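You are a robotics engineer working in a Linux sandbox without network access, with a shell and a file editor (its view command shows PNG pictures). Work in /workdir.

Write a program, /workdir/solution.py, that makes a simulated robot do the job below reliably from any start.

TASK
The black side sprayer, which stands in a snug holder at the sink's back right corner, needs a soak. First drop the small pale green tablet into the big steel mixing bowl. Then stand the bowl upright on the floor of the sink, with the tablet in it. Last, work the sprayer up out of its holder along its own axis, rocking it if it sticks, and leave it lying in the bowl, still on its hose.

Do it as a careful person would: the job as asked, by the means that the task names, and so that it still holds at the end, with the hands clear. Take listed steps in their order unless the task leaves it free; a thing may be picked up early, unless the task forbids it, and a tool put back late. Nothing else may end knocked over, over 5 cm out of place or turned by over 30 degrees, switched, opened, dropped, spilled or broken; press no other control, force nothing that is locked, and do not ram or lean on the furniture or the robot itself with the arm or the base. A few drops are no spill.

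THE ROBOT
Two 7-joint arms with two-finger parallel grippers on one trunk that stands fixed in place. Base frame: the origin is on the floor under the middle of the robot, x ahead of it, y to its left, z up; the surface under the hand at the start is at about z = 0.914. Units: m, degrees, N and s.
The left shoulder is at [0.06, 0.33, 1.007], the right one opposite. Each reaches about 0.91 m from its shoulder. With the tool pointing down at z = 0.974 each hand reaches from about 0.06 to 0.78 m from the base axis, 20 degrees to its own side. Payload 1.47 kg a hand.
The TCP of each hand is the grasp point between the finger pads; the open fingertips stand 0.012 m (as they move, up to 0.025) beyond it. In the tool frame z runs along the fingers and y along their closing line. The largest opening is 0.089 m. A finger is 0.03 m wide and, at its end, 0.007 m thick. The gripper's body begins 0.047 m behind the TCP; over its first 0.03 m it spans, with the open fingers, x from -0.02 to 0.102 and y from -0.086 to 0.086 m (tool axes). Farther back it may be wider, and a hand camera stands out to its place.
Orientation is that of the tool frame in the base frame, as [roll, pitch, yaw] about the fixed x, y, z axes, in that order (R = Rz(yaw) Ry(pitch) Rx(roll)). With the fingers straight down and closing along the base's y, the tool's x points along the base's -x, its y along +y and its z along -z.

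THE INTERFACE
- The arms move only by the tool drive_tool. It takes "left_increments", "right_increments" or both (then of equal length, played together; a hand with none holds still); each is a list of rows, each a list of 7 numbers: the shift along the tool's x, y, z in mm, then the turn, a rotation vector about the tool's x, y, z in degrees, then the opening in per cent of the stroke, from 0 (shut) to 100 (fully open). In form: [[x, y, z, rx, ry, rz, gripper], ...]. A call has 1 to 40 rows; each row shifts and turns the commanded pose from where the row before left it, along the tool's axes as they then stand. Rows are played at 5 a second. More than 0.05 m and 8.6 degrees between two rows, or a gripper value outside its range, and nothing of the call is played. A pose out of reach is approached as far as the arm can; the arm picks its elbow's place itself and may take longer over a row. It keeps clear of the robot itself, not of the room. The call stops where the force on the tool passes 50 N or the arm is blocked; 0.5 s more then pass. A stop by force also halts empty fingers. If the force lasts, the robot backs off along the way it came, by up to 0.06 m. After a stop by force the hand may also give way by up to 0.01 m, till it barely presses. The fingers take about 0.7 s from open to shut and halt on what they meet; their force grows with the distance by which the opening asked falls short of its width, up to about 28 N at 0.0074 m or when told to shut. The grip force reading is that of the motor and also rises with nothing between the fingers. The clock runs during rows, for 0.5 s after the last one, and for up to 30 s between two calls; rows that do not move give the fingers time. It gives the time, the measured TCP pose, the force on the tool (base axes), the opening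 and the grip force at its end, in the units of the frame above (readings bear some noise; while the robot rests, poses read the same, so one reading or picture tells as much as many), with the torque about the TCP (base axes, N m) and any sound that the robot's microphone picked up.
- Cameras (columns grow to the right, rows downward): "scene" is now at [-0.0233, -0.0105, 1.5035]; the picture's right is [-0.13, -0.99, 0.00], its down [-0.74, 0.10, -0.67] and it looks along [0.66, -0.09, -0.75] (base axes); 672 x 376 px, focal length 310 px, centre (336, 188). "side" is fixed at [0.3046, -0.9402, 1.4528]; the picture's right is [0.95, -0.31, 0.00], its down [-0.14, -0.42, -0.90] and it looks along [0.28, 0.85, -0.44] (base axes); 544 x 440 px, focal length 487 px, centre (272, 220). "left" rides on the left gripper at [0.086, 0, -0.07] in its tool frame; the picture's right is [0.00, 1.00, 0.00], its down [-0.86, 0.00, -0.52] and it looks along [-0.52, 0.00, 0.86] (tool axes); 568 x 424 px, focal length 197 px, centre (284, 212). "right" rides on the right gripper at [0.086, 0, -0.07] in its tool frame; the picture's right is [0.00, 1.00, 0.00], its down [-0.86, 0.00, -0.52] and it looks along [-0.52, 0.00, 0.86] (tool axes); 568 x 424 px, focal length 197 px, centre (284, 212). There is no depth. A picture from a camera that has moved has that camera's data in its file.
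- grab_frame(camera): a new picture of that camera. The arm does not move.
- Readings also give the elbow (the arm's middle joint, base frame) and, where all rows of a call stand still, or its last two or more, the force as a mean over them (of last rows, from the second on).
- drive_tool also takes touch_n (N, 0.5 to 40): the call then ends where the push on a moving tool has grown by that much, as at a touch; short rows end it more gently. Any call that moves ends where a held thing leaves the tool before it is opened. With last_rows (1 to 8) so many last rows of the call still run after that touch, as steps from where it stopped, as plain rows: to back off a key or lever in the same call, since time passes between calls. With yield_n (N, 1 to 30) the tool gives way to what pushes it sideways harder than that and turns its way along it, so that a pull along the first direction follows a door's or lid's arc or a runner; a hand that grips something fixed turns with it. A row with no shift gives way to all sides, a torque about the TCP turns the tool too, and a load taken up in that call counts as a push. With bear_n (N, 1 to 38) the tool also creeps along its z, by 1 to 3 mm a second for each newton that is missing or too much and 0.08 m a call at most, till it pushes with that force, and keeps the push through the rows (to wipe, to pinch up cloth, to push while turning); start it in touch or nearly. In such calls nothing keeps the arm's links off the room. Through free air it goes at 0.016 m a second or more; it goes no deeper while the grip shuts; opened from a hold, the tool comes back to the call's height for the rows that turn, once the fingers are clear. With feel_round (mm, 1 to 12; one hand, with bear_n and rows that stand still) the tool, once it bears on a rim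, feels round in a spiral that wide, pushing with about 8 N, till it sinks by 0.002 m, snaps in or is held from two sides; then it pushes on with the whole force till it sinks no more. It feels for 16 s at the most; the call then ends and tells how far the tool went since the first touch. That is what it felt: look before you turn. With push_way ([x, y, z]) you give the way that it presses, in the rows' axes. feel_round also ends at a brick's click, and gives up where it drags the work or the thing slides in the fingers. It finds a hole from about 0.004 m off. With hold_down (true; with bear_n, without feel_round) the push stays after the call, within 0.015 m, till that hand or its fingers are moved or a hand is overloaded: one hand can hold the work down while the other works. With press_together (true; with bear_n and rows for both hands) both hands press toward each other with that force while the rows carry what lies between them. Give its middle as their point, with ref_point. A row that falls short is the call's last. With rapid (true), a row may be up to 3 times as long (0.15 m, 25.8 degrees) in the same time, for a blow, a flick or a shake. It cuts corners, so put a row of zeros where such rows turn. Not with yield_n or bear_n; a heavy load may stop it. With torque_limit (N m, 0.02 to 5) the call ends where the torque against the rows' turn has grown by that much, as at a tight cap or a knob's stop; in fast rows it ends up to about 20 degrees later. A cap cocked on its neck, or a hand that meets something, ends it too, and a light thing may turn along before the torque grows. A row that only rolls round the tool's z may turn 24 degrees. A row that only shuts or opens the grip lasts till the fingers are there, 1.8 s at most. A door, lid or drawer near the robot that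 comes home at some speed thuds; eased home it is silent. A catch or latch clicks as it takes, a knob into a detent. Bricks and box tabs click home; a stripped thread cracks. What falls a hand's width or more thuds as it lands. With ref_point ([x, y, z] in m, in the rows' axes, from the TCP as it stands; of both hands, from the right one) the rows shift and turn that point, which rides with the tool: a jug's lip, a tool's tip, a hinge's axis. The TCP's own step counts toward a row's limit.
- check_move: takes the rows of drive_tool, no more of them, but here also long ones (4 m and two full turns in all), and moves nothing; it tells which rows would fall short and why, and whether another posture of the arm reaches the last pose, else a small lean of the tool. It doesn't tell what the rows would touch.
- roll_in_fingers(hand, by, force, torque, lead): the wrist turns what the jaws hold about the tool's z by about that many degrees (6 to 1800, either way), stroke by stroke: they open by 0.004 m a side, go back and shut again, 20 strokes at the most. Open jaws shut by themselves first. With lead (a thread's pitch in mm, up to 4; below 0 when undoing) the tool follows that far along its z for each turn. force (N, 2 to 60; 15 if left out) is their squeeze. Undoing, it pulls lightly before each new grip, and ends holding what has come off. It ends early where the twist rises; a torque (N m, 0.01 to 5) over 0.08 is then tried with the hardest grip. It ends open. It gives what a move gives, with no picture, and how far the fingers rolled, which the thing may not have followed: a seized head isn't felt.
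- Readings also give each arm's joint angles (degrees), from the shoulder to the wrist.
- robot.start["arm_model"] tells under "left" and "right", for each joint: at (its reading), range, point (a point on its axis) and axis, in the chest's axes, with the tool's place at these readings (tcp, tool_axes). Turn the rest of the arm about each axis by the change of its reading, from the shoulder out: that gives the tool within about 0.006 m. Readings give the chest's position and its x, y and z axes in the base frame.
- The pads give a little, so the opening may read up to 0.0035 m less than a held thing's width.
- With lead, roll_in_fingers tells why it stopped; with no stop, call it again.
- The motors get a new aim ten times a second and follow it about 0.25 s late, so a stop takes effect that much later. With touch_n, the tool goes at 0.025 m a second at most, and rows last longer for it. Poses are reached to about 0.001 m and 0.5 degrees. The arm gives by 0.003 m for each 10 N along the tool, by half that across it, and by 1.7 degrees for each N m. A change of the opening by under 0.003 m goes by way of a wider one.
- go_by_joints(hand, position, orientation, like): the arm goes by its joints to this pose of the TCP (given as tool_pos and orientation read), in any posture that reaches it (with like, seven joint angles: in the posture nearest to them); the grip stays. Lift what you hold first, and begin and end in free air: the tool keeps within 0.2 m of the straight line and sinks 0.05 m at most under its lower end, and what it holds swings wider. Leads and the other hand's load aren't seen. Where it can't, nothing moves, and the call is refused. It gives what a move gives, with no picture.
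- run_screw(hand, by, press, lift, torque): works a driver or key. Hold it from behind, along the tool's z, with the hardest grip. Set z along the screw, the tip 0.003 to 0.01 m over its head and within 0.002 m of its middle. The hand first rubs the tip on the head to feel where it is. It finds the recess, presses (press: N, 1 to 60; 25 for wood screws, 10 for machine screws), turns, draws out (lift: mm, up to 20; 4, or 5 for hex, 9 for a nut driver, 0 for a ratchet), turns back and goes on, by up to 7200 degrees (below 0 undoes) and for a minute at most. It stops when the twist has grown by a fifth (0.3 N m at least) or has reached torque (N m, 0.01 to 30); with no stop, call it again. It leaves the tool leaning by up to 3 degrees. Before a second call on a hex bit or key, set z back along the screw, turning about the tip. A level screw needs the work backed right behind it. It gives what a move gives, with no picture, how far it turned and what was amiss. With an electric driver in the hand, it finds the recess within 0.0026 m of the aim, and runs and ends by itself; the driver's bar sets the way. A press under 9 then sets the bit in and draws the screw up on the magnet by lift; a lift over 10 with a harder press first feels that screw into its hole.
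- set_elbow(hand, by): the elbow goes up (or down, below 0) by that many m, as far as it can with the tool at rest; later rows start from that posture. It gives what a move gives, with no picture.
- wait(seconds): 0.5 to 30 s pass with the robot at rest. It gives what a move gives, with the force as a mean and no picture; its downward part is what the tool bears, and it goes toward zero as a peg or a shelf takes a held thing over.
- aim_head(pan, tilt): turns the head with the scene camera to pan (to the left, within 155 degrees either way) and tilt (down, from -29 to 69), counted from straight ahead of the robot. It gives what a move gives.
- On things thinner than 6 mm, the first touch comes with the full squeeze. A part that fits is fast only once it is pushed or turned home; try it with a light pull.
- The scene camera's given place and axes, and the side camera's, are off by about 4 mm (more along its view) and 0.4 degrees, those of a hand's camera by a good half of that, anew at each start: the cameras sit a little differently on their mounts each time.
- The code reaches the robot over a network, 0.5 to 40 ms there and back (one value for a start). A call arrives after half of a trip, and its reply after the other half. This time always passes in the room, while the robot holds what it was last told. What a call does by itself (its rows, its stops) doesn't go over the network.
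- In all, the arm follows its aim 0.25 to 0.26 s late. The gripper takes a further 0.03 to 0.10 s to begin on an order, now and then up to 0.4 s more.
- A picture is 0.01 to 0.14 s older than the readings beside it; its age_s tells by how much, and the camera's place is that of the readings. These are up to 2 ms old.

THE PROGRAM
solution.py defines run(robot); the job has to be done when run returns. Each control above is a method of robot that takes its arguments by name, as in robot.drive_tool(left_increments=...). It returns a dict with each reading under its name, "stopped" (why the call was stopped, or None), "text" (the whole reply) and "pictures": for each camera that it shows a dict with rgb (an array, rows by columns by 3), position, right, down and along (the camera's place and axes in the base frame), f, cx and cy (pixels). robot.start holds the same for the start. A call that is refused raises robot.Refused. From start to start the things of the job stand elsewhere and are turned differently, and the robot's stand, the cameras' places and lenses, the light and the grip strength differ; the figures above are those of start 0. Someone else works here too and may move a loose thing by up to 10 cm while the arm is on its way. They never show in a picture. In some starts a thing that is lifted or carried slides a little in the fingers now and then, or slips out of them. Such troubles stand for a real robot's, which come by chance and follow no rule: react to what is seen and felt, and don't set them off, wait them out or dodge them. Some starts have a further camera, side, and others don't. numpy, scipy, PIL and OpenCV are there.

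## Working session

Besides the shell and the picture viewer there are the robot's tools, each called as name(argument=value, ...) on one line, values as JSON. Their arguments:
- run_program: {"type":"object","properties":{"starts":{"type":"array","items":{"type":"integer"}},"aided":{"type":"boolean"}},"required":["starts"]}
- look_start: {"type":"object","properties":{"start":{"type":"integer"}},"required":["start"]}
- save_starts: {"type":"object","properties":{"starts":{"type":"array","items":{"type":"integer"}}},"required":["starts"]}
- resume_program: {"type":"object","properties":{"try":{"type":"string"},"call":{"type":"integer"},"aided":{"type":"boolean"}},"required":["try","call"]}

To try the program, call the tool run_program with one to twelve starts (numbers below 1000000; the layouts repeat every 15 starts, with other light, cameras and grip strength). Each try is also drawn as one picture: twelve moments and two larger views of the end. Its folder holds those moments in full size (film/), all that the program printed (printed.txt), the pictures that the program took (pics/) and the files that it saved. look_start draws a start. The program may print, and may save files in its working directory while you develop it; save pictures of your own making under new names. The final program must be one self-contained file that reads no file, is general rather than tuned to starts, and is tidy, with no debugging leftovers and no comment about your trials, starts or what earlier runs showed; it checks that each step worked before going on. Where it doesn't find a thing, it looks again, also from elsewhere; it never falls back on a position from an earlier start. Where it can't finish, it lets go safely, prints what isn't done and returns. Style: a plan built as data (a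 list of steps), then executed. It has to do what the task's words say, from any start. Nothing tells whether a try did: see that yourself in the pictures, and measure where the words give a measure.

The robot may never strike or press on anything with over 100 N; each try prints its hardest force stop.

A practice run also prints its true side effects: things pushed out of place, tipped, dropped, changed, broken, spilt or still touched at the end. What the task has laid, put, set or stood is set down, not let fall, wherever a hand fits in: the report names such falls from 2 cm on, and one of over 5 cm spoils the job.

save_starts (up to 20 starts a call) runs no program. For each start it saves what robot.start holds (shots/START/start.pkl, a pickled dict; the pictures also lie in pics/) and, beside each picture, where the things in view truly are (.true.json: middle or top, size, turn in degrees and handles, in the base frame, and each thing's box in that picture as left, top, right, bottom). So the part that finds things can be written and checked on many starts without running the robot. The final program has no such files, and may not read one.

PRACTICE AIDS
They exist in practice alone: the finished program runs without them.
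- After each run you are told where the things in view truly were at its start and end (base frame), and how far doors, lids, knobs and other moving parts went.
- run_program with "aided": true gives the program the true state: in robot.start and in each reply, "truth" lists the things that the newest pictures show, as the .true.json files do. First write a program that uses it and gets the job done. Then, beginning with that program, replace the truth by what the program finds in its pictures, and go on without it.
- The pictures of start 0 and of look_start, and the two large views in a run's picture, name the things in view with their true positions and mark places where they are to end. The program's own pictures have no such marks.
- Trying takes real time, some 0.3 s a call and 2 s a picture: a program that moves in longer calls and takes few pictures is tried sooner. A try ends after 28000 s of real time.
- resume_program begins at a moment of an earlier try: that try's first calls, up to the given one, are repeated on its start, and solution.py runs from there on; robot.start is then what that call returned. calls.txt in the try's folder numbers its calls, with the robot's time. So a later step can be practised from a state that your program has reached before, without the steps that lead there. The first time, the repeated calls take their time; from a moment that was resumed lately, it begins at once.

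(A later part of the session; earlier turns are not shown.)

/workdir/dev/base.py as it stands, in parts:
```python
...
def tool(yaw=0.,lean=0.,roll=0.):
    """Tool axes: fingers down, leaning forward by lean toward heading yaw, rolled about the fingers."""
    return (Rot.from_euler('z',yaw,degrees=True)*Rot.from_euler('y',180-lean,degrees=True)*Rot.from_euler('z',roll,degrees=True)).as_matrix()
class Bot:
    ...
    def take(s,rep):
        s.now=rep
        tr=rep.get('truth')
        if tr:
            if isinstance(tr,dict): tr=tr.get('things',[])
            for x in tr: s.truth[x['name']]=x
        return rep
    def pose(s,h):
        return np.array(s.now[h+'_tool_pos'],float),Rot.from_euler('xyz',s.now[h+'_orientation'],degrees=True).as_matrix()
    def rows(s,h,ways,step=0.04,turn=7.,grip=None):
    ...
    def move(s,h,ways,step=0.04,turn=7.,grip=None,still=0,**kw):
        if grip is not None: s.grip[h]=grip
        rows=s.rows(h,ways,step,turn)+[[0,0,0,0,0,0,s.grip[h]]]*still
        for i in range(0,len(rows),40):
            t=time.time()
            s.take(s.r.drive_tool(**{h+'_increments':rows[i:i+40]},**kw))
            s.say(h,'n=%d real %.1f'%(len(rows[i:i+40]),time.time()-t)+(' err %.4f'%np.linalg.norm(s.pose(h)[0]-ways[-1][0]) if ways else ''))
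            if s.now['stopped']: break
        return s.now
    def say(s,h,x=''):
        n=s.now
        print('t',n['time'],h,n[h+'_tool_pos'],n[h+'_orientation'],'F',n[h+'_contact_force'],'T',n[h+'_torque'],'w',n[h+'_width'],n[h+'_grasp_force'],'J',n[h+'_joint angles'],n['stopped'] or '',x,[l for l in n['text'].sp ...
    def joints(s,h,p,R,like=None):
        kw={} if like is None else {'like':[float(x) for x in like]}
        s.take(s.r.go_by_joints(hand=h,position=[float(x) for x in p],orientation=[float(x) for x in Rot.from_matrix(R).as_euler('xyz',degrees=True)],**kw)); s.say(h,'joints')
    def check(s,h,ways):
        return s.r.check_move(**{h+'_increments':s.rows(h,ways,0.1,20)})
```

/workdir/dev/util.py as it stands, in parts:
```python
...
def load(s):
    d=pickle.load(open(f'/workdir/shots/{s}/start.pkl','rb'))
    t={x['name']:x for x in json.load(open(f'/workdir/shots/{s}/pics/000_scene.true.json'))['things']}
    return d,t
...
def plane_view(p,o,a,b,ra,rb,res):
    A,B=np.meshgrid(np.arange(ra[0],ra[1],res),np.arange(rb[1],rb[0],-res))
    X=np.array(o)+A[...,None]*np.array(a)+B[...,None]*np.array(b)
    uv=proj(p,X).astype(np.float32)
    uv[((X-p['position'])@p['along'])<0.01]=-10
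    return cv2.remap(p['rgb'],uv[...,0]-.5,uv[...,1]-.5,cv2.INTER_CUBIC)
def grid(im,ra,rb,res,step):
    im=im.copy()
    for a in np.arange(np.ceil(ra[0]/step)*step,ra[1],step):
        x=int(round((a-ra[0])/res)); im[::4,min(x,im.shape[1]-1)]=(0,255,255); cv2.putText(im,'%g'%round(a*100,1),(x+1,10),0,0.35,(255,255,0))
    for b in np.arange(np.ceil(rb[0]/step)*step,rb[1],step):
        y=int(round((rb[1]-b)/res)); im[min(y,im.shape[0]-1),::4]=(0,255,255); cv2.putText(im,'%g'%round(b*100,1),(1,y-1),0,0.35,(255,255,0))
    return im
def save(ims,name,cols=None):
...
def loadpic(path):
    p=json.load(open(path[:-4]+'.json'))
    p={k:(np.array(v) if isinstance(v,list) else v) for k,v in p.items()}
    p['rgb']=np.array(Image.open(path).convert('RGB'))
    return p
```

View /workdir/runs/002_start7/film.png

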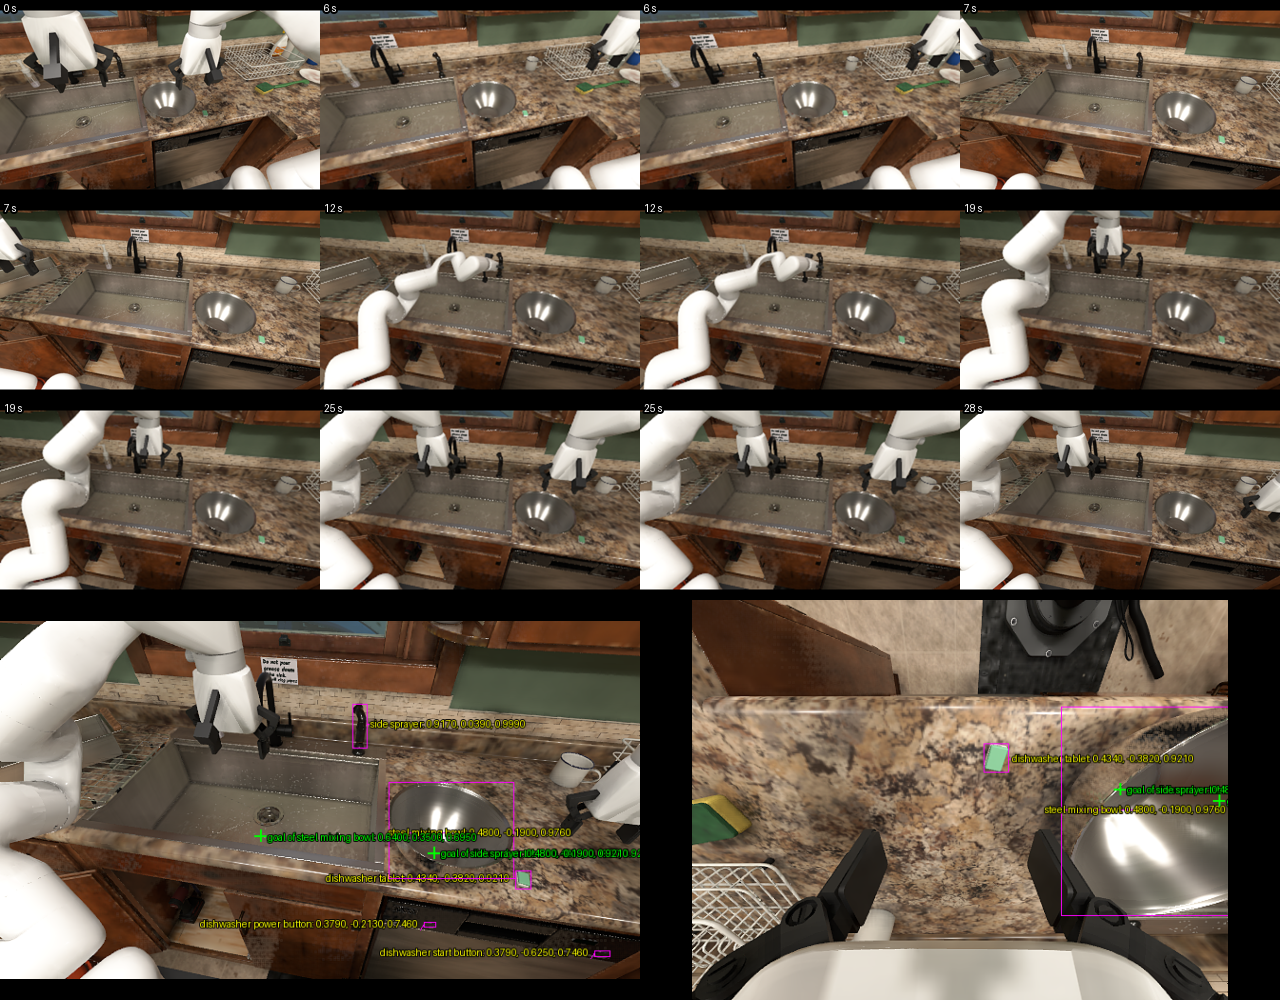

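```bash
cd /workdir; cat > dev/kin.py <<'E'
import numpy as np
from scipy.spatial.transform import Rotation as Rot
class Kin:
    def __init__(s,start,h):
        m=start['arm_model'][h]
        C=np.array(start['chest axes'],float).T; c=np.array(start['chest position'],float)
        s.at=np.array(m['at'],float); s.range=np.array(m['range'],float)
        s.pt=np.array(m['point'])@C.T+c; s.ax=np.array(m['axis'])@C.T; s.ax/=np.linalg.norm(s.ax,axis=1)[:,None]
        s.tcp=C@m['tcp']+c; s.R=C@np.array(m['tool_axes']).T
    def fk(s,q):
        Rs=Rot.from_rotvec(s.ax*np.radians(np.array(q)-s.at)[:,None]).as_matrix()
        R=np.eye(3); t=np.zeros(3); P=[];A=[]
        for i in range(7):
            P.append(R@s.pt[i]+t); A.append(R@s.ax[i])
            t=t+R@(s.pt[i]-Rs[i]@s.pt[i]); R=R@Rs[i]
        return R@s.tcp+t,R@s.R,np.array(P),np.array(A)
    def ik(s,p,R,q0,free=(0,1,2,3,4,5,6),it=80,margin=3):
        q=np.array(q0,float); free=list(free)
        for k in range(it):
            x,X,P,A=s.fk(q)
            e=np.r_[p-x,0.3*Rot.from_matrix(R@X.T).as_rotvec()]
            if np.linalg.norm(e)<1e-4: break
            J=np.vstack([np.cross(A,x-P).T,0.3*A.T])[:,free]
            d=J.T@np.linalg.solve(J@J.T+1e-4*np.eye(6),e)
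            d*=min(1,0.35/np.abs(d).max())
            q[free]+=np.degrees(d); q=np.clip(q,s.range[:,0]+margin,s.range[:,1]-margin)
        return q,np.linalg.norm(e)
E
cd dev; python3 - <<'E'
from util import *; from kin import *; from base import *
np.set_printoptions(precision=3,suppress=True,linewidth=150)
d,t=load(7); k=Kin(d,'left')
for q in [d['left_joint angles'],[78.1, -53.6, -40.4, 77.5, -49.4, 136.6, -169.0],[125.6, -59.0, -76.8, 107.5, -107.7, 45.6, -120.9],[148.0, -69.2, -93.1, 83.9, -118.2, 38.8, -123.4],[163.0, -76.2, -96.0, 61.8, -109.5, 39.2, -139.0],[157.8, -41.8, -83.0, 53.1, -50.5, 120.8, -134.6],[142.3, -59.2, -85.8, 88.5, -59.4, 94.5, -126.8],[115.7, -48.7, -50.8, 87.7, -42.3, 119.7, -127.8]]:
    x,X,P,A=k.fk(q); print(x,'elbow',P[3],'wrist',P[4],np.linalg.norm(P[4]-P[0]))
for j4 in range(0,70,10):
    x,X,P,A=k.fk([0,0,0,j4,0,0,0]); print(j4,np.linalg.norm(P[4]-P[0]))
print(np.linalg.norm(P[3]-P[0]),np.linalg.norm(P[4]-P[3]),X.T@(P[4]-x),X.T@(P[6]-x))
G=np.array([0.902,0.031,0.995]); yaw=np.degrees(np.arctan2(G[1]-0.33,G[0]-0.06))
for lean in (50,55,60,65,70,75,80,90):
  for dz in (0,0.08):
    q,e=k.ik(G+[0,0,dz],tool(yaw,lean),[20,50,0,50,0,20,-170]); print(lean,dz,q,round(e,4))
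E
```

```text
[0.308 0.09  1.294] elbow [0.065 0.321 1.304] wrist [0.253 0.142 1.541] 0.598274325619397
[0.331 0.55  1.25 ] elbow [0.05  0.544 1.213] wrist [0.256 0.564 1.496] 0.5770705669338452
[0.687 0.106 1.151] elbow [0.244 0.499 1.168] wrist [0.483 0.247 1.221] 0.4812253250575606
[0.798 0.068 1.066] elbow [0.321 0.431 1.108] wrist [0.592 0.209 1.132] 0.5596879115343321
[0.857 0.05  1.025] elbow [0.349 0.364 1.071] wrist [0.646 0.179 1.099] 0.6120388682815285
[0.541 0.15  1.201] elbow [0.256 0.354 1.229] wrist [0.488 0.204 1.447] 0.6265593279525111
[0.592 0.15  0.979] elbow [0.29  0.441 1.16 ] wrist [0.546 0.21  1.226] 0.5461329913384289
[0.435 0.25  1.2  ] elbow [0.183 0.491 1.225] wrist [0.388 0.311 1.446] 0.5485602642859799
0 0.6359815237687099
10 0.6447299338564835
20 0.648605819053307
30 0.6475790679495713
40 0.6416576558459562
50 0.6308875977637493
60 0.6153526806579027
0.2976664338670511 0.35114672530039515 [-0.076 -0.    -0.247] [-0.    0.   -0.15]
50 0 [  18.055   77.069   10.869   14.194  -12.112   38.907 -172.   ] 0.0248
50 0.08 [  19.023   72.66     6.019    9.893   -6.365   46.994 -172.   ] 0.0426
55 0 [  17.425   75.177   10.73    20.885  -13.304   29.215 -172.   ] 0.0205
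55 0.08 [  18.778   74.225    8.808    9.893   -9.49    40.758 -172.   ] 0.0304
60 0 [  15.587   68.152    9.769   37.299  -16.532   15.17  -172.   ] 0.0001
60 0.08 [  17.627   71.53    10.912   18.117  -12.913   30.629 -172.   ] 0.0183
65 0 [  16.904   66.551    4.626   43.533  -12.21     5.096 -172.   ] 0.0001
65 0.08 [  15.285   65.524   12.266   32.8    -18.545   17.487 -172.   ] 0.0001
70 0 [  18.12    67.162    1.2     46.005   -9.366   -3.183 -172.   ] 0.0001
70 0.08 [  16.62    62.929    5.75    40.747  -12.979    6.565 -172.   ] 0.0001
75 0 [  19.152   69.249   -1.483   45.902   -6.993  -10.236 -172.   ] 0.0001
75 0.08 [  17.88    63.298    1.919   43.615   -9.851   -1.904 -172.   ] 0.0001
80 0 [  19.933   72.764   -3.734   43.188   -4.788  -16.026 -172.   ] 0.0
80 0.08 [  18.944   65.336   -0.988   43.568   -7.371   -8.982 -172.   ] 0.0
90 0 [  21.485   85.46   -18.184   27.339    1.092  -22.284 -162.82 ] 0.004
90 0.08 [  20.022   75.428   -5.418   32.338   -2.876  -17.798 -172.   ] 0.0001
```

```bash
cd /workdir/dev; python3 - <<'E'
from util import *
ims=[]
for s in [13,5,1]:
    d,t=load(s); p=d['pictures']['side']; B=np.array(t['steel mixing bowl']['centre']); B[2]=0.914
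    a=np.cross(B-p['position'],[0,0,1]); a/=np.linalg.norm(a)
    print(s,p['position']-B)
    ra,rb=(-0.16,0.16),(-0.05,0.2)
    ims.append(grid(plane_view(p,B,a,[0,0,1],ra,rb,0.0007),ra,rb,0.0007,0.02))
for s in [1,3,10]:
    d,t=load(s); p=d['pictures']['side']; S=np.array(t['sink']['top']); S[2]=0
    ra,rb=(-0.05,0.4),(0.89,1.25)
    ims.append(grid(plane_view(p,S+[0,-0.02,0],[1,0,0],[0,0,1],ra,rb,0.001),ra,rb,0.001,0.05))
save(ims,'v.png',3)
p=loadpic('/workdir/runs/002_start7/pics/005_scene.png'); d,t=load(7); S=np.array(t['sink']['top']); S[2]=0.914
ra,rb=(-0.5,0.5),(-0.32,0.4)
save(grid(plane_view(p,S,[0,-1,0],[1,0,0],ra,rb,0.001),ra,rb,0.001,0.05),'v2.png')
E
```

```text
13 [-0.6476  1.3329  0.3856]
5 [-0.5918 -0.9187  0.339 ]
1 [-0.1123  1.4833  0.4319]
```

View /workdir/v.png

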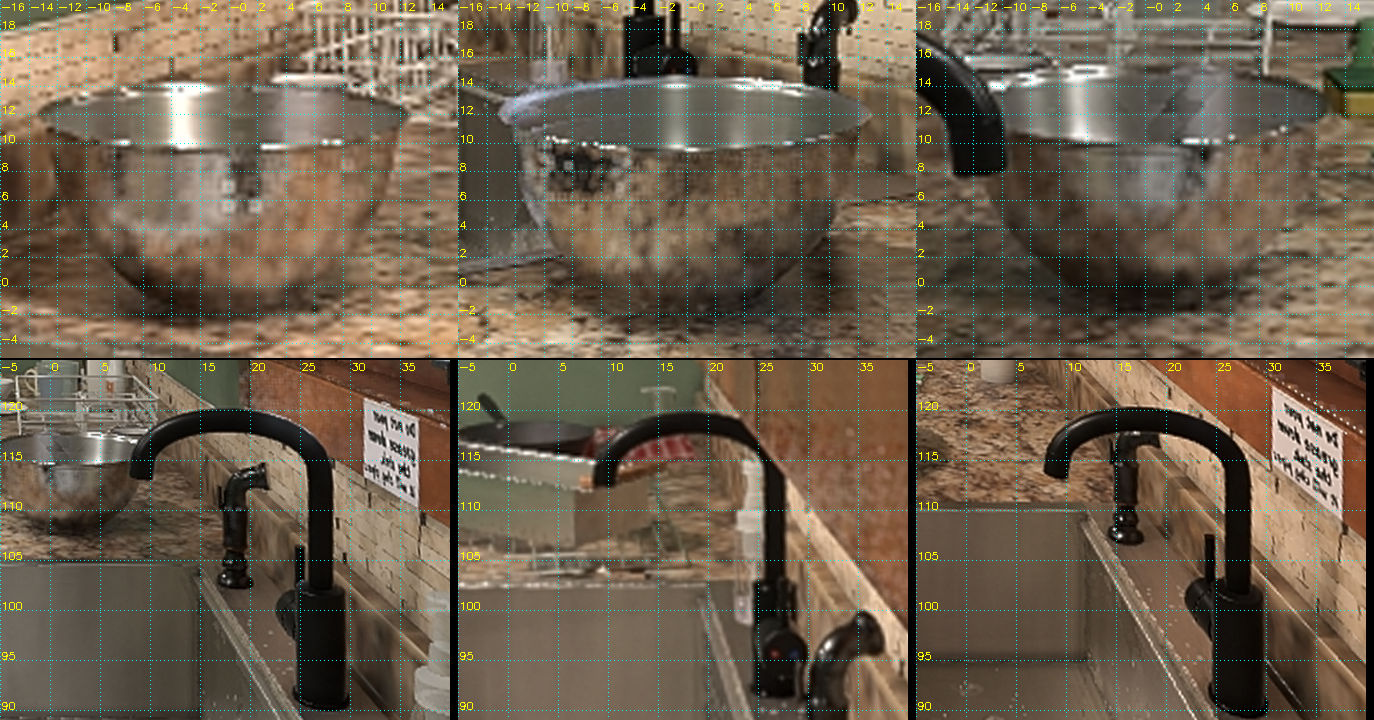

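View /workdir/v2.png

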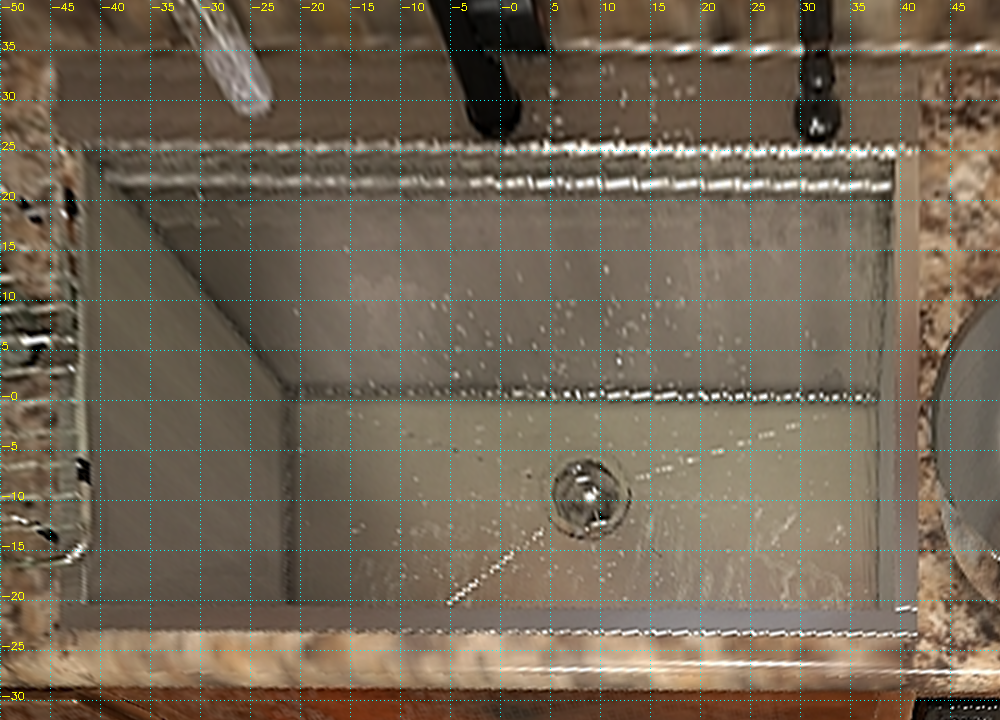

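```bash
cd /workdir; python3 - <<'E'
s=open('dev/base.py').read()
s=s.replace("""if not l.startswith(('left_','right_','time','chest','head'))""","""if not l.startswith(('left_','right_','time','chest','head','left joints','right joints'))""")
s=s.replace("s.say(h,'n=%d real %.1f'%(len(rows[i:i+40]),time.time()-t)+","s.say(h,''+")
s+='''    def snap(s,cam):
        r=s.r.grab_frame(camera=cam)
        for x in r.get('truth') or []: s.truth[x['name']]=x
        return r['pictures'][cam]
    def tr(s,*names):
        for k,x in s.truth.items():
            if any(n in k for n in names): print('    TRUE',k,x.get('centre'),'yaw',x.get('yaw'),'tilt',x.get('tilt'),x.get('foot_top_z'),x.get('now',''))
    def heading(s,h,p):
        return np.degrees(np.arctan2(p[1]-(0.33 if h=='left' else -0.33),p[0]-0.06))
def flat(a): return np.array([np.cos(np.radians(a)),np.sin(np.radians(a)),0])
UP=np.array([0,0,1.])
'''
open('dev/base.py','w').write(s)
E
cat > dev/e2.py <<'E'
def run(robot):
    b=Bot(robot)
    S=np.array(b.truth['sink']['top']); S[2]=0
    for h,sg in (('left',1),('right',-1)):
        p=np.array([0.28,0.58*sg,1.25]); b.joints(h,p,tool(b.heading(h,p)),[-48,-15,0,80,0,115,0])
    b.take(robot.aim_head(pan=0,tilt=45)); b.snap('scene')
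    B=np.array(b.truth['steel mixing bowl']['centre']); B[2]=0.914; T=np.array(b.truth['dishwasher tablet']['centre']); ty=b.truth['dishwasher tablet']['yaw']
    away=np.degrees(np.arctan2(*(T-B)[1::-1]))
    yaw=min([ty+k*90 for k in range(-5,6)],key=lambda a:abs(a-away))
    h='right'; R=tool(yaw)
    b.move(h,[([T[0],T[1],1.12],R)],grip=60); b.snap(h)
    b.move(h,[([T[0],T[1],0.98],R)]); b.snap(h)
    b.move(h,[([T[0],T[1],0.90],R)],step=0.004,touch_n=3); 
    b.move(h,[(b.pose(h)[0]+UP*0.008,R)]); b.snap(h)
    b.move(h,[],grip=0,still=1)
    b.move(h,[([T[0],T[1],1.09],R)]); b.snap(h); b.tr('tablet')
    P=B-R[:,0]*0.02
    b.move(h,[(P+UP*0.18,R)]); b.snap(h)
    b.move(h,[(P+UP*0.06,R)])
    b.move(h,[(P+UP*0.01,R)],step=0.004,touch_n=3); b.tr('tablet','bowl')
    b.move(h,[(b.pose(h)[0]+UP*0.004,R)])
    b.move(h,[],grip=55,still=1)
    b.move(h,[(P+UP*0.2,R)]); b.snap(h); b.tr('tablet','bowl')
    p=np.array([0.28,-0.58,1.25]); b.move(h,[(p,tool(b.heading(h,p)))])
    h='left'
    hd=b.heading(h,B); lean=32
    R=tool(hd,lean,-90); print(R)
    G=B-flat(hd)*0.115+UP*0.110
    b.move(h,[(G-R[:,2]*0.08+UP*0.05,R)],grip=60); b.snap(h)
    b.move(h,[(G-R[:,2]*0.06,R)]); b.snap(h)
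    b.move(h,[(G,R)],step=0.005,touch_n=4); b.snap(h); b.tr('bowl')
    b.move(h,[],grip=0,still=1); b.tr('bowl'); b.snap(h)
    b.move(h,[(G+UP*0.01,R)],step=0.005,still=3); b.tr('bowl')
    b.move(h,[(G+UP*0.05,R)],step=0.01,still=3); b.snap(h); b.snap('side'); b.tr('bowl','tablet')
    C=S+[0,-0.225,0.914]; hd=-65; R=tool(hd,lean,-90); G=C-flat(hd)*0.115+UP*0.11
    b.move(h,[(G+UP*0.05,R)],step=0.02,turn=3,still=3); b.tr('bowl'); b.snap('side')
    b.move(h,[(G-UP*0.18,R)],step=0.02,still=3); b.tr('bowl')
    b.move(h,[(G-UP*0.24,R)],step=0.003,touch_n=3); b.tr('bowl'); b.snap('side'); b.snap('scene'); b.snap(h)
    b.move(h,[],still=3)
    b.move(h,[],grip=50,still=1); b.tr('bowl')
    p=b.pose(h)[0]-R[:,2]*0.06
    b.move(h,[(p,R),([p[0]-0.03,p[1],1.1],R)],step=0.02); b.tr('bowl','tablet')
    b.move(h,[(C+[-0.08,0,0.15],tool(0))],grip=70); b.snap(h)
    G=S+[0.262,-0.319,0.993]; hd=b.heading(h,G); R=tool(hd,70)
    b.move(h,[(G-R[:,2]*0.2,R)]); b.snap(h)
    b.move(h,[(G-R[:,2]*0.1,R)]); b.snap(h)
    print(b.check(h,[(G,R),(G+UP*0.08,R)])['text'])
    b.move(h,[(G-R[:,2]*0.05,R)]); b.snap(h)
    b.move(h,[(G,R)],step=0.005,touch_n=5); b.snap(h); b.snap('side')
    b.move(h,[],grip=0,still=1); b.tr('spray'); b.snap(h)
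    for i in range(12):
        b.move(h,[(b.pose(h)[0]+UP*0.003,None)],still=3); b.tr('side spray')
E
cat dev/base.py dev/e2.py > solution.py
```

```text
(no output)
```

run_program(starts=[7], aided=true)

```text
start 7: the program ran to its end; ended at 91 s after 71 calls; force stops 0; side effects: sprayer is still touched; picture: runs/003_start7/film.png
truly, at the start (base frame, m): dishwasher tablet middle [0.434, -0.382, 0.921], turned 168.0 degrees; steel mixing bowl middle [0.48, -0.19, 0.976], turned -169.0 degrees; sink top [0.64, 0.35, 0.695], turned -90.0 degrees; side sprayer middle [0.917, 0.039, 0.999], turned -90.0 degrees
truly, at the end (base frame, m): dishwasher tablet middle [0.629, 0.15, 0.706], turned 162.0 degrees; steel mixing bowl middle [0.646, 0.118, 0.757], turned -178.0 degrees; sink top [0.64, 0.35, 0.695], turned -90.0 degrees; side sprayer middle [0.917, 0.037, 1.033], turned -90.0 degrees; sprayer trigger middle [0.88, 0.029, 1.066], slid to -0.0 (shut 0.0, open 0.005); tap lever middle [0.905, 0.283, 1.018], turned to 0.0 degrees (shut 0.0, open 56.0); hand-written notice middle [0.98, 0.328, 1.157], turned -90.0 degrees
truly, parts that move: dishwasher power button slides from 0 (shut) to 3 (open) mm: -0 at the start, -0 to -0 on the way, -0 at the end; dishwasher start button slides from 0 (shut) to 3 (open) mm: -0 at the start, -0 to -0 on the way, -0 at the end; tap lever turns from 0 (shut) to 56 (open) degrees: 0 at the start, 0 to 0 on the way, 0 at the end; tap temperature dial turns from 0 (shut) to 75 (open) degrees: 0 at the start, 0 to 0 on the way, 0 at the end; sprayer trigger slides from 0 (shut) to 5 (open) mm: -0 at the start, -0 to -0 on the way, -0 at the end; right sink door turns from 0 (shut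) to 120 (open) degrees: 0 at the start, 0 to 0 on the way, 0 at the end
 left [0.9002, 0.0302, 1.0025] [-179.9, 70.2, 160.5] F [0.4, 0.3, -1.7] T [0.01, 0.02, 0.02] w 0.0356 27.7 J [3.4, 74.1, 41.5, 36.6, -83.0, 10.6, -135.5]   err 0.0010 
    TRUE side sprayer [0.917, 0.038, 1.007] yaw -90.0 tilt 1 [0.922, 1.092] 
t 80.6 left [0.8991, 0.0306, 1.0049] [-179.9, 70.2, 160.5] F [-0.9, 0.1, -2.2] T [0.02, 0.02, 0.0] w 0.0356 27.6 J [3.1, 73.4, 41.3, 37.3, -83.2, 10.7, -134.9]   err 0.0013 
    TRUE side sprayer [0.916, 0.038, 1.009] yaw -90.0 tilt 1 [0.924, 1.094] 
t 81.9 left [0.8996, 0.0302, 1.0086] [-180.0, 70.2, 160.5] F [-0.1, 0.2, -1.4] T [0.0, 0.02, -0.02] w 0.0356 27.7 J [3.1, 73.2, 41.6, 37.4, -82.7, 11.0, -135.6]   err 0.0009 
    TRUE side sprayer [0.916, 0.038, 1.013] yaw -90.0 tilt 1 [0.928, 1.098] 
t 83.3 left [0.8997, 0.0295, 1.0112] [-179.9, 70.2, 160.5] F [-0.3, 0.0, -2.5] T [-0.02, 0.0, 0.02] w 0.0356 27.8 J [3.2, 73.2, 41.9, 37.1, -82.3, 11.3, -136.3]   err 0.0008 
    TRUE side sprayer [0.916, 0.037, 1.015] yaw -90.0 tilt 1 [0.93, 1.1] 
t 84.6 left [0.8995, 0.0295, 1.0135] [-179.9, 70.2, 160.5] F [-0.2, -0.8, -2.4] T [-0.04, 0.02, -0.01] w 0.0356 27.8 J [3.2, 73.1, 42.1, 37.1, -82.0, 11.5, -136.8]   err 0.0007 
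    TRUE side sprayer [0.916, 0.037, 1.018] yaw -90.0 tilt 1 [0.933, 1.103] 
t 85.9 left [0.9008, 0.0295, 1.0167] [-179.9, 70.2, 160.5] F [0.0, 1.0, -2.1] T [0.03, 0.03, -0.01] w 0.0356 27.7 J [3.5, 73.5, 42.9, 36.2, -81.0, 12.0, -138.5]   err 0.0013 
    TRUE side sprayer [0.918, 0.037, 1.021] yaw -90.0 tilt 1 [0.936, 1.106] 
t 87.2 left [0.9008, 0.0293, 1.0204] [-179.9, 70.2, 160.5] F [0.2, 0.0, -1.0] T [0.02, 0.02, 0.0] w 0.0356 28.0 J [3.5, 73.3, 43.3, 36.2, -80.5, 12.4, -139.2]   err 0.0007 
    TRUE side sprayer [0.918, 0.037, 1.025] yaw -90.0 tilt 1 [0.94, 1.11] 
t 88.6 left [0.9, 0.0295, 1.0231] [-179.9, 70.2, 160.5] F [0.0, 0.4, -1.4] T [-0.02, 0.01, -0.01] w 0.0356 28.1 J [3.2, 72.7, 43.1, 36.9, -80.7, 12.4, -138.7]   err 0.0009 
    TRUE side sprayer [0.917, 0.037, 1.027] yaw -90.0 tilt 1 [0.942, 1.112] 
t 89.9 left [0.9, 0.0293, 1.0263] [-179.9, 70.2, 160.5] F [0.5, 0.2, -2.5] T [-0.01, 0.07, -0.01] w 0.0356 28.1 J [3.3, 72.6, 43.4, 36.7, -80.2, 12.7, -139.4]   err 0.0003 
    TRUE side sprayer [0.917, 0.037, 1.03] yaw -90.0 tilt 1 [0.945, 1.115] 
t 91.2 left [0.9, 0.0295, 1.0287] [-179.9, 70.2, 160.5] F [0.6, 0.2, -1.5] T [0.01, 0.04, -0.01] w 0.0356 28.2 J [3.3, 72.5, 43.7, 36.6, -79.9, 12.9, -139.9]   err 0.0006 
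    TRUE side sprayer [0.917, 0.037, 1.033] yaw -90.0 tilt 1 [0.948, 1.118]
```

```bash
cd /workdir/runs; cat $(ls -d */ | tail -1)printed.txt | head -n -14 | tr -d ','
```

```text
t 1.8 left [0.2794 0.5807 1.2498] [-179.7 -0.1 -131.1] F [-0.6 0.0 -0.3] T [0.01 -0.03 -0.04] w 0.0889 0.1 J [48.0 -42.8 -44.3 82.6 -35.2 125.1 -140.9]  joints 
t 3.8 right [0.2815 -0.5787 1.2497] [-179.9 0.2 131.4] F [-0.4 -0.8 0.3] T [0.01 0.01 0.0] w 0.0888 0.0 J [47.1 -42.2 -44.2 83.1 -34.8 124.5 -141.5]  joints 
t 8.0 right [0.4327 -0.3837 1.1205] [-179.9 0.0 78.1] F [1.0 0.0 -0.4] T [-0.03 0.03 0.0] w 0.0528 0.1 J [40.0 -24.8 -36.5 110.1 -14.5 90.4 -72.0]   err 0.0022 
t 9.4 right [0.4343 -0.3799 0.9793] [-179.7 0.0 78.0] F [-0.9 -0.5 -0.7] T [0.03 -0.03 -0.01] w 0.0528 0.0 J [39.4 -24.5 -41.5 132.4 -17.3 67.7 -70.6]   err 0.0022 
t 12.5 right [0.4338 -0.3814 0.9368] [179.7 -0.1 78.0] F [-0.4 -0.1 1.6] T [0.01 0.01 -0.01] w 0.0528 0.1 J [39.0 -22.2 -43.6 138.1 -17.7 59.3 -71.3] stopped in row 13 (right hand): the force on the tool changed by as much as was asked; the commanded pose now lies on the row's line as far along as the tool got  err 0.0368 ["stopped in row 13 (right hand): the force on the tool changed by as much as was asked; the commanded pose now lies on the row's line as far along as the tool got"]
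t 13.2 right [0.4323 -0.3814 0.944] [-179.8 0.1 78.0] F [-0.1 -1.0 0.1] T [-0.01 -0.03 0.0] w 0.0528 0.0 J [38.8 -22.7 -43.1 137.1 -17.5 61.3 -71.3]   err 0.0017 
t 14.2 right [0.4324 -0.3814 0.9438] [-179.8 0.1 78.0] F [-0.6 -0.8 0.0] T [-0.02 -0.01 0.01] w 0.0341 28.0 J [38.9 -22.6 -43.1 137.1 -17.5 61.3 -71.3]   
t 15.7 right [0.434 -0.3842 1.0905] [179.9 0.0 78.1] F [-0.5 -0.8 -0.8] T [0.0 0.02 0.01] w 0.0341 27.3 J [38.1 -25.4 -36.1 115.7 -14.7 85.3 -72.1]   err 0.0023 
    TRUE dishwasher tablet [0.434 -0.385 1.068] yaw 168.0 tilt 0 [1.06 1.076] 
t 17.2 right [0.4785 -0.2098 1.0926] [179.8 0.0 78.0] F [1.2 -0.3 0.8] T [0.06 -0.01 0.02] w 0.0341 27.6 J [45.0 -9.4 -26.2 105.4 -4.2 82.9 -58.4]   err 0.0030 
t 18.3 right [0.4745 -0.208 0.976] [-179.8 -0.2 77.7] F [-0.7 0.1 0.5] T [0.0 -0.04 0.01] w 0.0341 28.1 J [43.4 -8.1 -25.9 123.4 -3.6 64.1 -58.4]   err 0.0029 
t 20.7 right [0.4742 -0.2088 0.948] [-179.8 -0.1 77.8] F [0.6 -0.7 0.9] T [0.0 -0.01 -0.03] w 0.0341 27.5 J [43.0 -6.6 -26.0 126.7 -3.1 59.3 -59.0] stopped in row 9 (right hand): the force on the tool changed by as much as was asked; the commanded pose now lies on the row's line as far along as the tool got  err 0.0241 ["stopped in row 9 (right hand): the force on the tool changed by as much as was asked; the commanded pose now lies on the row's line as far along as the tool got"]
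    TRUE dishwasher tablet [0.474 -0.209 0.926] yaw 168.0 tilt 0 [0.918 0.933] 
    TRUE steel mixing bowl [0.479 -0.196 0.976] yaw -169.0 tilt 0 [0.914 1.039] 
t 21.6 right [0.4738 -0.2088 0.9516] [180.0 0.3 78.3] F [0.2 0.0 0.1] T [0.0 -0.03 0.0] w 0.0341 27.7 J [43.1 -6.8 -25.7 126.3 -3.7 60.1 -59.0]   err 0.0006 
t 22.5 right [0.4738 -0.2086 0.9517] [180.0 0.3 78.2] F [1.2 -0.5 0.0] T [0.0 0.0 -0.02] w 0.049 0.0 J [43.1 -6.8 -25.7 126.3 -3.6 60.1 -58.9]   
t 24.0 right [0.4768 -0.2083 1.1151] [179.8 0.1 78.2] F [0.2 -0.3 0.8] T [-0.02 0.0 0.0] w 0.049 0.1 J [42.1 -8.8 -23.2 101.4 -3.6 86.7 -58.9]   err 0.0019 
    TRUE dishwasher tablet [0.474 -0.209 0.925] yaw 168.0 tilt 0 [0.918 0.933] 
    TRUE steel mixing bowl [0.479 -0.196 0.976] yaw -169.0 tilt 0 [0.914 1.039] 
t 27.7 right [0.2803 -0.5786 1.2473] [179.9 -0.3 131.3] F [1.2 -1.1 1.0] T [0.02 0.01 0.01] w 0.049 0.0 J [45.5 -41.6 -44.4 83.7 -33.6 123.8 -142.3]   err 0.0031 
[[-7.77941180e-01 -5.32860087e-01  3.32967937e-01]
 [-6.28337107e-01  6.59731537e-01 -4.12246018e-01]
 [-8.32667268e-17 -5.29919264e-01 -8.48048096e-01]]
t 32.4 left [0.3829 -0.0652 1.1413] [-147.9 -0.1 -141.1] F [1.1 -0.3 0.2] T [0.01 -0.01 -0.01] w 0.0528 0.1 J [56.3 -17.3 -4.9 118.7 -2.1 46.3 -88.8]   err 0.0030 
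t 34.1 left [0.3868 -0.0772 1.0747] [-147.8 0.0 -141.1] F [0.6 -0.8 -0.6] T [0.0 -0.01 0.01] w 0.0528 0.0 J [56.0 -13.9 -4.5 126.6 -2.1 35.1 -88.3]   err 0.0017 
t 37.2 left [0.4079 -0.101 1.0243] [-148.2 0.3 -141.0] F [0.4 0.2 -0.8] T [0.01 0.0 -0.01] w 0.0528 0.1 J [55.8 -5.2 -4.6 126.1 -1.5 27.4 -88.9]   err 0.0006 
    TRUE steel mixing bowl [0.479 -0.196 0.976] yaw -169.0 tilt 0 [0.914 1.039] 
t 39.1 left [0.4079 -0.1011 1.0241] [-149.2 0.3 -141.0] F [0.2 0.3 -0.6] T [0.34 0.33 0.0] w 0.0156 27.9 J [55.8 -4.9 -4.6 125.2 -1.4 28.8 -89.0]   
    TRUE steel mixing bowl [0.493 -0.204 1.019] yaw -164.0 tilt 19 [0.908 1.13] 
t 41.4 left [0.408 -0.1008 1.0342] [-147.2 -0.1 -141.1] F [0.3 -0.1 -3.6] T [0.38 0.28 0.0] w 0.0156 27.9 J [55.7 -6.3 -4.6 126.1 -0.8 27.2 -89.4]   err 0.0004 
    TRUE steel mixing bowl [0.493 -0.204 1.033] yaw -164.0 tilt 21 [0.918 1.149] 
t 43.3 left [0.4071 -0.0997 1.075] [-147.6 0.0 -141.1] F [0.4 0.7 -3.3] T [0.36 0.31 0.0] w 0.0156 28.0 J [55.4 -8.2 -4.1 121.0 -1.1 34.8 -89.2]   err 0.0015 
    TRUE dishwasher tablet [0.478 -0.193 1.012] yaw 176.0 tilt 21 [0.998 1.026] 
    TRUE steel mixing bowl [0.492 -0.203 1.073] yaw -164.0 tilt 21 [0.958 1.188] 
t 48.3 left [0.5917 0.2279 1.0735] [-148.4 0.2 -154.8] F [0.9 0.5 -3.7] T [0.44 0.18 0.01] w 0.0156 27.9 J [49.5 0.0 -49.0 106.9 32.2 62.2 -166.9]   err 0.0014 
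    TRUE steel mixing bowl [0.65 0.107 1.07] yaw -178.0 tilt 20 [0.957 1.183] 
t 52.0 left [0.59 0.2289 0.8449] [-147.9 -0.2 -155.2] F [0.3 -0.5 -3.2] T [0.42 0.22 0.0] w 0.0156 27.4 J [-44.4 24.2 50.3 125.7 24.4 25.7 -175.2]   err 0.0017 
    TRUE steel mixing bowl [0.647 0.108 0.842] yaw -178.0 tilt 20 [0.728 0.956] 
t 56.7 left [0.5928 0.2284 0.7838] [-147.9 -0.1 -155.2] F [0.5 0.2 -3.1] T [0.44 0.18 -0.01] w 0.0156 28.7 J [-50.1 41.2 53.9 126.1 -5.9 16.1 -156.9]   err 0.0016 
    TRUE steel mixing bowl [0.65 0.107 0.781] yaw -178.0 tilt 20 [0.667 0.895] 
t 57.9 left [0.5925 0.2286 0.7838] [-147.9 -0.2 -155.2] F [0.1 0.3 -3.2] T [0.44 0.21 -0.02] w 0.0156 27.1 J [-50.1 41.2 53.9 126.1 -5.9 16.1 -157.0]   
t 59.8 left [0.5929 0.2282 0.7836] [-147.9 -0.1 -155.2] F [0.2 0.3 -0.6] T [0.02 0.01 0.02] w 0.0448 0.3 J [-50.0 41.3 53.8 126.0 -6.0 16.1 -156.9]   
    TRUE steel mixing bowl [0.65 0.101 0.763] yaw -180.0 tilt 8 [0.678 0.848] 
t 63.9 left [0.5491 0.2576 1.0997] [-148.0 0.0 -155.1] F [-0.3 -0.5 -0.4] T [0.04 0.01 0.01] w 0.0448 0.1 J [-104.0 27.7 114.3 113.0 1.4 60.2 -146.9]   err 0.0007 
    TRUE dishwasher tablet [0.629 0.15 0.706] yaw 162.0 tilt 0 [0.699 0.714] 
    TRUE steel mixing bowl [0.646 0.118 0.757] yaw -178.0 tilt 0 [0.695 0.82] 
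t 65.8 left [0.56 0.1237 1.0652] [-179.8 0.4 -179.9] F [0.6 -0.8 -0.7] T [0.03 -0.01 0.0] w 0.0618 0.0 J [-30.5 24.4 68.0 85.1 -22.6 85.2 -142.5]   err 0.0018 
t 68.8 left [0.7257 0.0949 1.0593] [179.6 69.7 160.0] F [-0.6 0.6 -1.4] T [-0.02 -0.03 -0.01] w 0.0618 0.0 J [-25.1 27.0 47.0 96.5 -136.1 8.4 -62.3]   err 0.0025 
t 69.9 left [0.8147 0.0627 1.0264] [-180.0 69.9 160.5] F [-0.3 -0.2 -0.2] T [0.04 0.05 0.01] w 0.0618 0.1 J [-9.0 46.2 35.5 72.8 -121.9 7.5 -81.9]   err 0.0015 
every row is in reach
t 70.9 left [0.8577 0.0487 1.0099] [-179.8 69.9 160.8] F [0.5 0.2 0.6] T [-0.02 0.0 -0.02] w 0.0618 0.0 J [-2.6 57.3 31.7 58.3 -105.1 5.9 -100.7]   err 0.0020 
t 73.6 left [0.9004 0.0295 0.9951] [-180.0 70.1 160.4] F [1.5 -0.1 1.2] T [0.06 0.09 -0.01] w 0.0618 0.1 J [3.7 75.0 41.3 35.9 -83.6 10.4 -135.1]   err 0.0030 
t 75.3 left [0.9 0.0297 0.9948] [-179.9 70.3 160.6] F [1.4 0.3 1.5] T [-0.01 -0.05 -0.02] w 0.0356 27.9 J [3.7 74.8 40.7 36.1 -84.2 9.9 -133.9]   
    TRUE side sprayer [0.917 0.037 0.999] yaw -90.0 tilt 1 [0.914 1.084] 
    TRUE sprayer trigger [0.88 0.029 1.032] yaw None tilt None None -0.0
t 76.6 left [0.8999 0.0293 0.9958] [-179.9 70.1 160.5] F [-0.1 0.8 -1.7] T [0.02 0.0 0.02] w 0.0356 27.7 J [3.6 74.7 41.0 36.3 -83.7 10.2 -134.5]   err 0.0020 
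    TRUE side sprayer [0.917 0.037 1.0] yaw -90.0 tilt 1 [0.915 1.085] 
t 78.0 left [0.9002 0.0292 0.9994] [-179.9 70.2 160.5] F [0.0 -0.2 -1.6] T [0.03 0.03 0.02] w 0.0356 28.2 J [3.6 74.4 41.3 36.3 -83.3 10.5 -135.1]   err 0.0007 
    TRUE side sprayer [0.917 0.037 1.004] yaw -90.0 tilt 1 [0.919 1.089] 
t 79.3 left [0.9002 0.0302 1.0025] [-179.9 70.2 160.5] F [0.4 0.3 -1.7] T [0.01 0.02 0.02] w 0.0356 27.7 J [3.4 74.1 41.5 36.6 -83.0 10.6 -135.5]   err 0.0010 
    TRUE side sprayer [0.917 0.038 1.007] yaw -90.0 tilt 1 [0.922 1.092] 
t 80.6 left [0.8991 0.0306 1.0049] [-179.9 70.2 160.5] F [-0.9 0.1 -2.2] T [0.02 0.02 0.0] w 0.0356 27.6 J [3.1 73.4 41.3 37.3 -83.2 10.7 -134.9]   err 0.0013 
    TRUE side sprayer [0.916 0.038 1.009] yaw -90.0 tilt 1 [0.924 1.094] 
t 81.9 left [0.8996 0.0302 1.0086] [-180.0 70.2 160.5] F [-0.1 0.2 -1.4] T [0.0 0.02 -0.02] w 0.0356 27.7 J [3.1 73.2 41.6 37.4 -82.7 11.0 -135.6]   err 0.0009 
    TRUE side sprayer [0.916 0.038 1.013] yaw -90.0 tilt 1 [0.928 1.098] 
```

```bash
cd /workdir; cat > dev/mont.py <<'E'
import sys,glob,os
sys.path.insert(0,'/workdir/dev')
from util import *
run=sys.argv[1]; sc=float(sys.argv[2]); cols=int(sys.argv[3]); pats=sys.argv[4:] or ['*']
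d=sorted(glob.glob(f'/workdir/runs/{run}*'))[-1]
fs=sorted(sum([glob.glob(f'{d}/pics/{p}.png') for p in pats],[]))
ims=[]
for f in fs:
    if os.path.basename(f).startswith('000'): continue
    im=cv2.resize(np.array(Image.open(f).convert('RGB')),None,fx=sc,fy=sc,interpolation=cv2.INTER_AREA if sc<1 else cv2.INTER_CUBIC)
    cv2.putText(im,os.path.basename(f)[:-4],(2,12),0,0.45,(255,255,0)); ims.append(im)
save(ims,'v.png',cols)
E
python3 dev/mont.py 003 0.5 5
```

```text
(no output)
```

View /workdir/v.png

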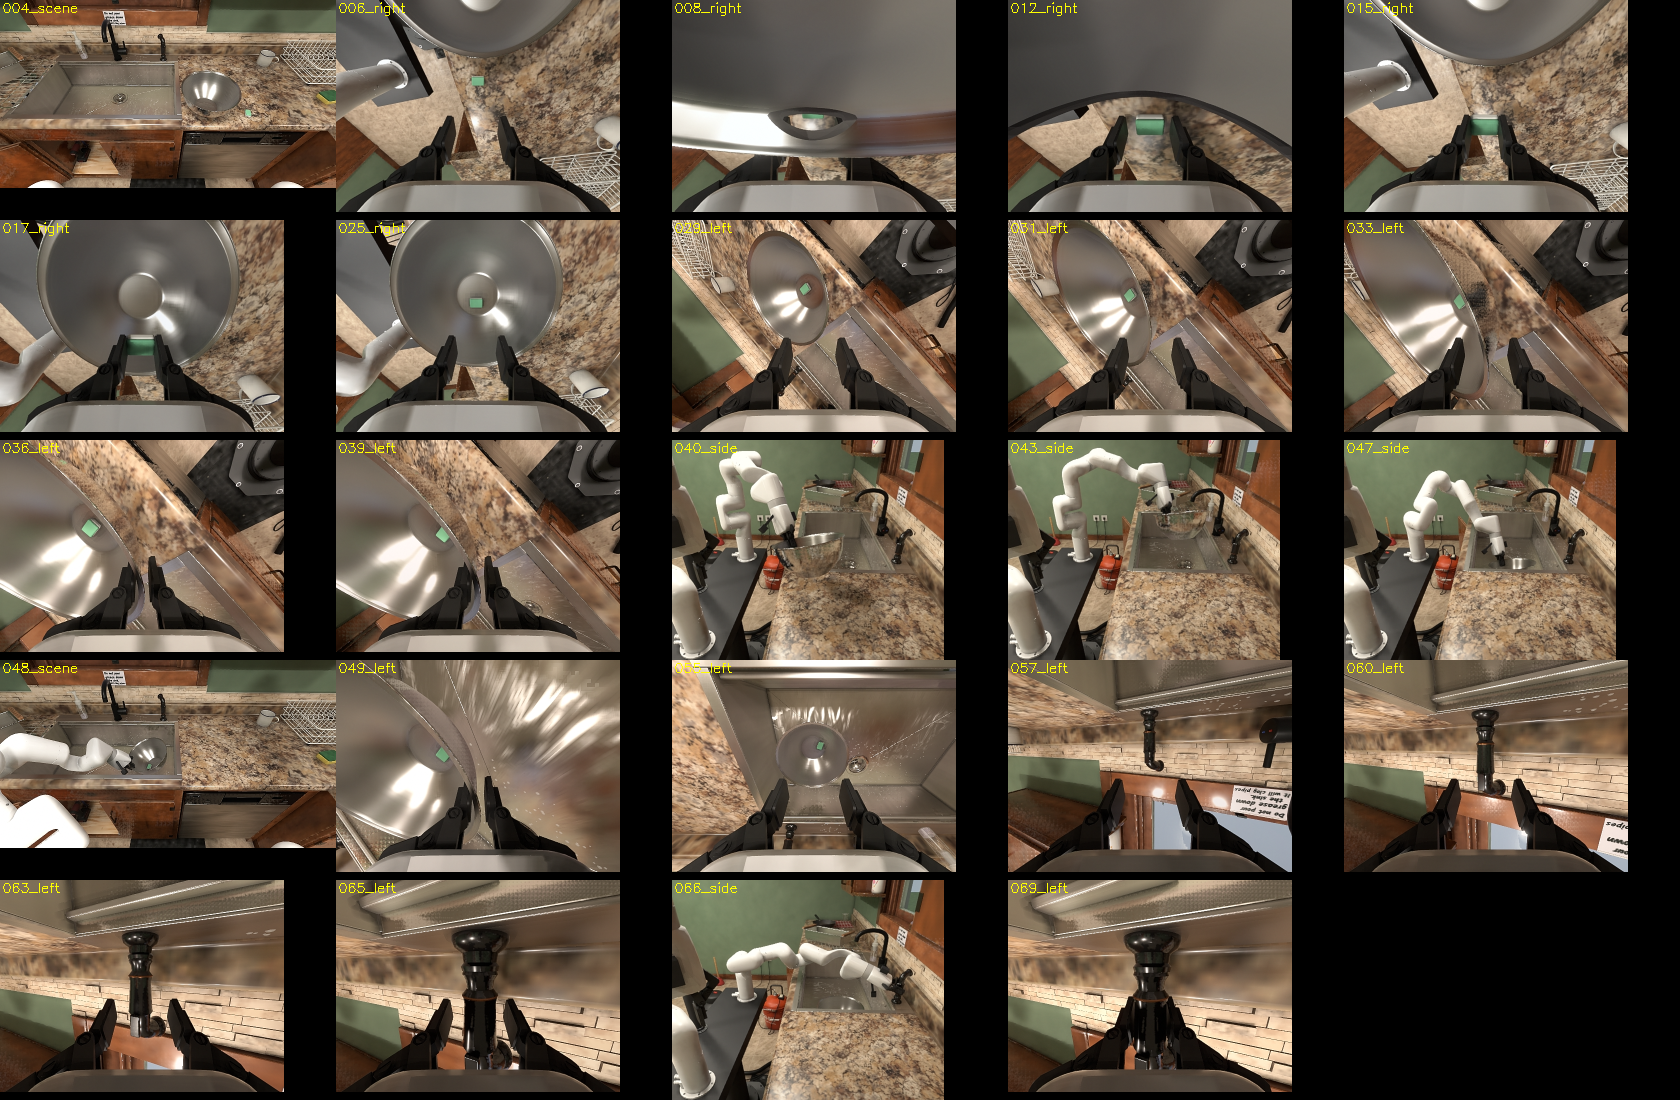

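```bash
cd /workdir; tail -3 runs/003_start7/calls.txt | cut -c1-200; python3 - <<'E'
s=open('dev/base.py').read()
a=s.index("    def say(");b=s.index("    def joints(")
s=s[:a]+'''    def say(s,h,x=''):
        n=s.now; f=lambda v,k: ' '.join(('%.'+str(k)+'f')%a for a in v)
        ex=[l[:110] for l in n['text'].split('\\n') if not l.startswith(('left_','right_','time','chest','head','left joints','right joints'))]
        print(n['time'],h[0],f(np.array(n[h+'_tool_pos'])*1000,1),'|',f(n[h+'_orientation'],0),'F',f(n[h+'_contact_force'],1),'T',f(n[h+'_torque'],2),'w%.1f'%(n[h+'_width']*1000),'J',f(n[h+'_joint angles'],0),x,*ex)
'''+s[b:]
open('dev/base.py','w').write(s)
E
cat > dev/e3.py <<'E'
def run(robot):
    b=Bot(robot); h='left'
    S=np.array([0.64,0.35,0]); C=np.array([0.646,0.118,0.695])
    b.snap(h)
    for i in range(3):
        b.move(h,[(b.pose(h)[0]+UP*0.015,None)],step=0.005,still=3); b.tr('side spray')
    b.snap(h); b.snap('side')
    b.move(h,[([0.82,0.05,1.09],tool(-15,60))],step=0.01,still=3); b.tr('side spray'); b.snap('side')
    b.move(h,[([0.74,0.09,1.09],tool(45,60))],step=0.01,still=3); b.tr('side spray'); b.snap('side'); b.snap('scene')
    b.move(h,[([0.68,0.10,1.05],tool(100,30))],step=0.01,still=3); b.tr('side spray'); b.snap('side'); b.snap('scene')
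    b.move(h,[([0.65,0.11,0.95],tool(135,0))],step=0.01,still=3); b.tr('side spray'); b.snap('side'); b.snap('scene');b.snap(h)
    b.move(h,[([0.65,0.11,0.85],tool(135,0))],step=0.01,still=3); b.tr('side spray'); b.snap('side'); b.snap('scene');b.snap(h)
    b.move(h,[([0.65,0.11,0.79],tool(135,-15))],step=0.01,still=3); b.tr('side spray'); b.snap('scene');b.snap(h)
    b.move(h,[([0.65,0.11,0.72],tool(135,-15))],step=0.003,touch_n=3); b.tr('side spray','bowl'); b.snap('scene');b.snap(h)
    b.move(h,[],grip=70,still=3); b.tr('spray','bowl'); b.snap(h)
    b.move(h,[([0.65,0.11,0.95],None)],step=0.02,still=3); b.tr('spray','bowl'); b.snap(h); b.snap('side')
E
cat dev/base.py dev/e3.py > solution.py
```

```text
69 88.6 s drive_tool
70 89.9 s drive_tool
71 91.2 s drive_tool
```

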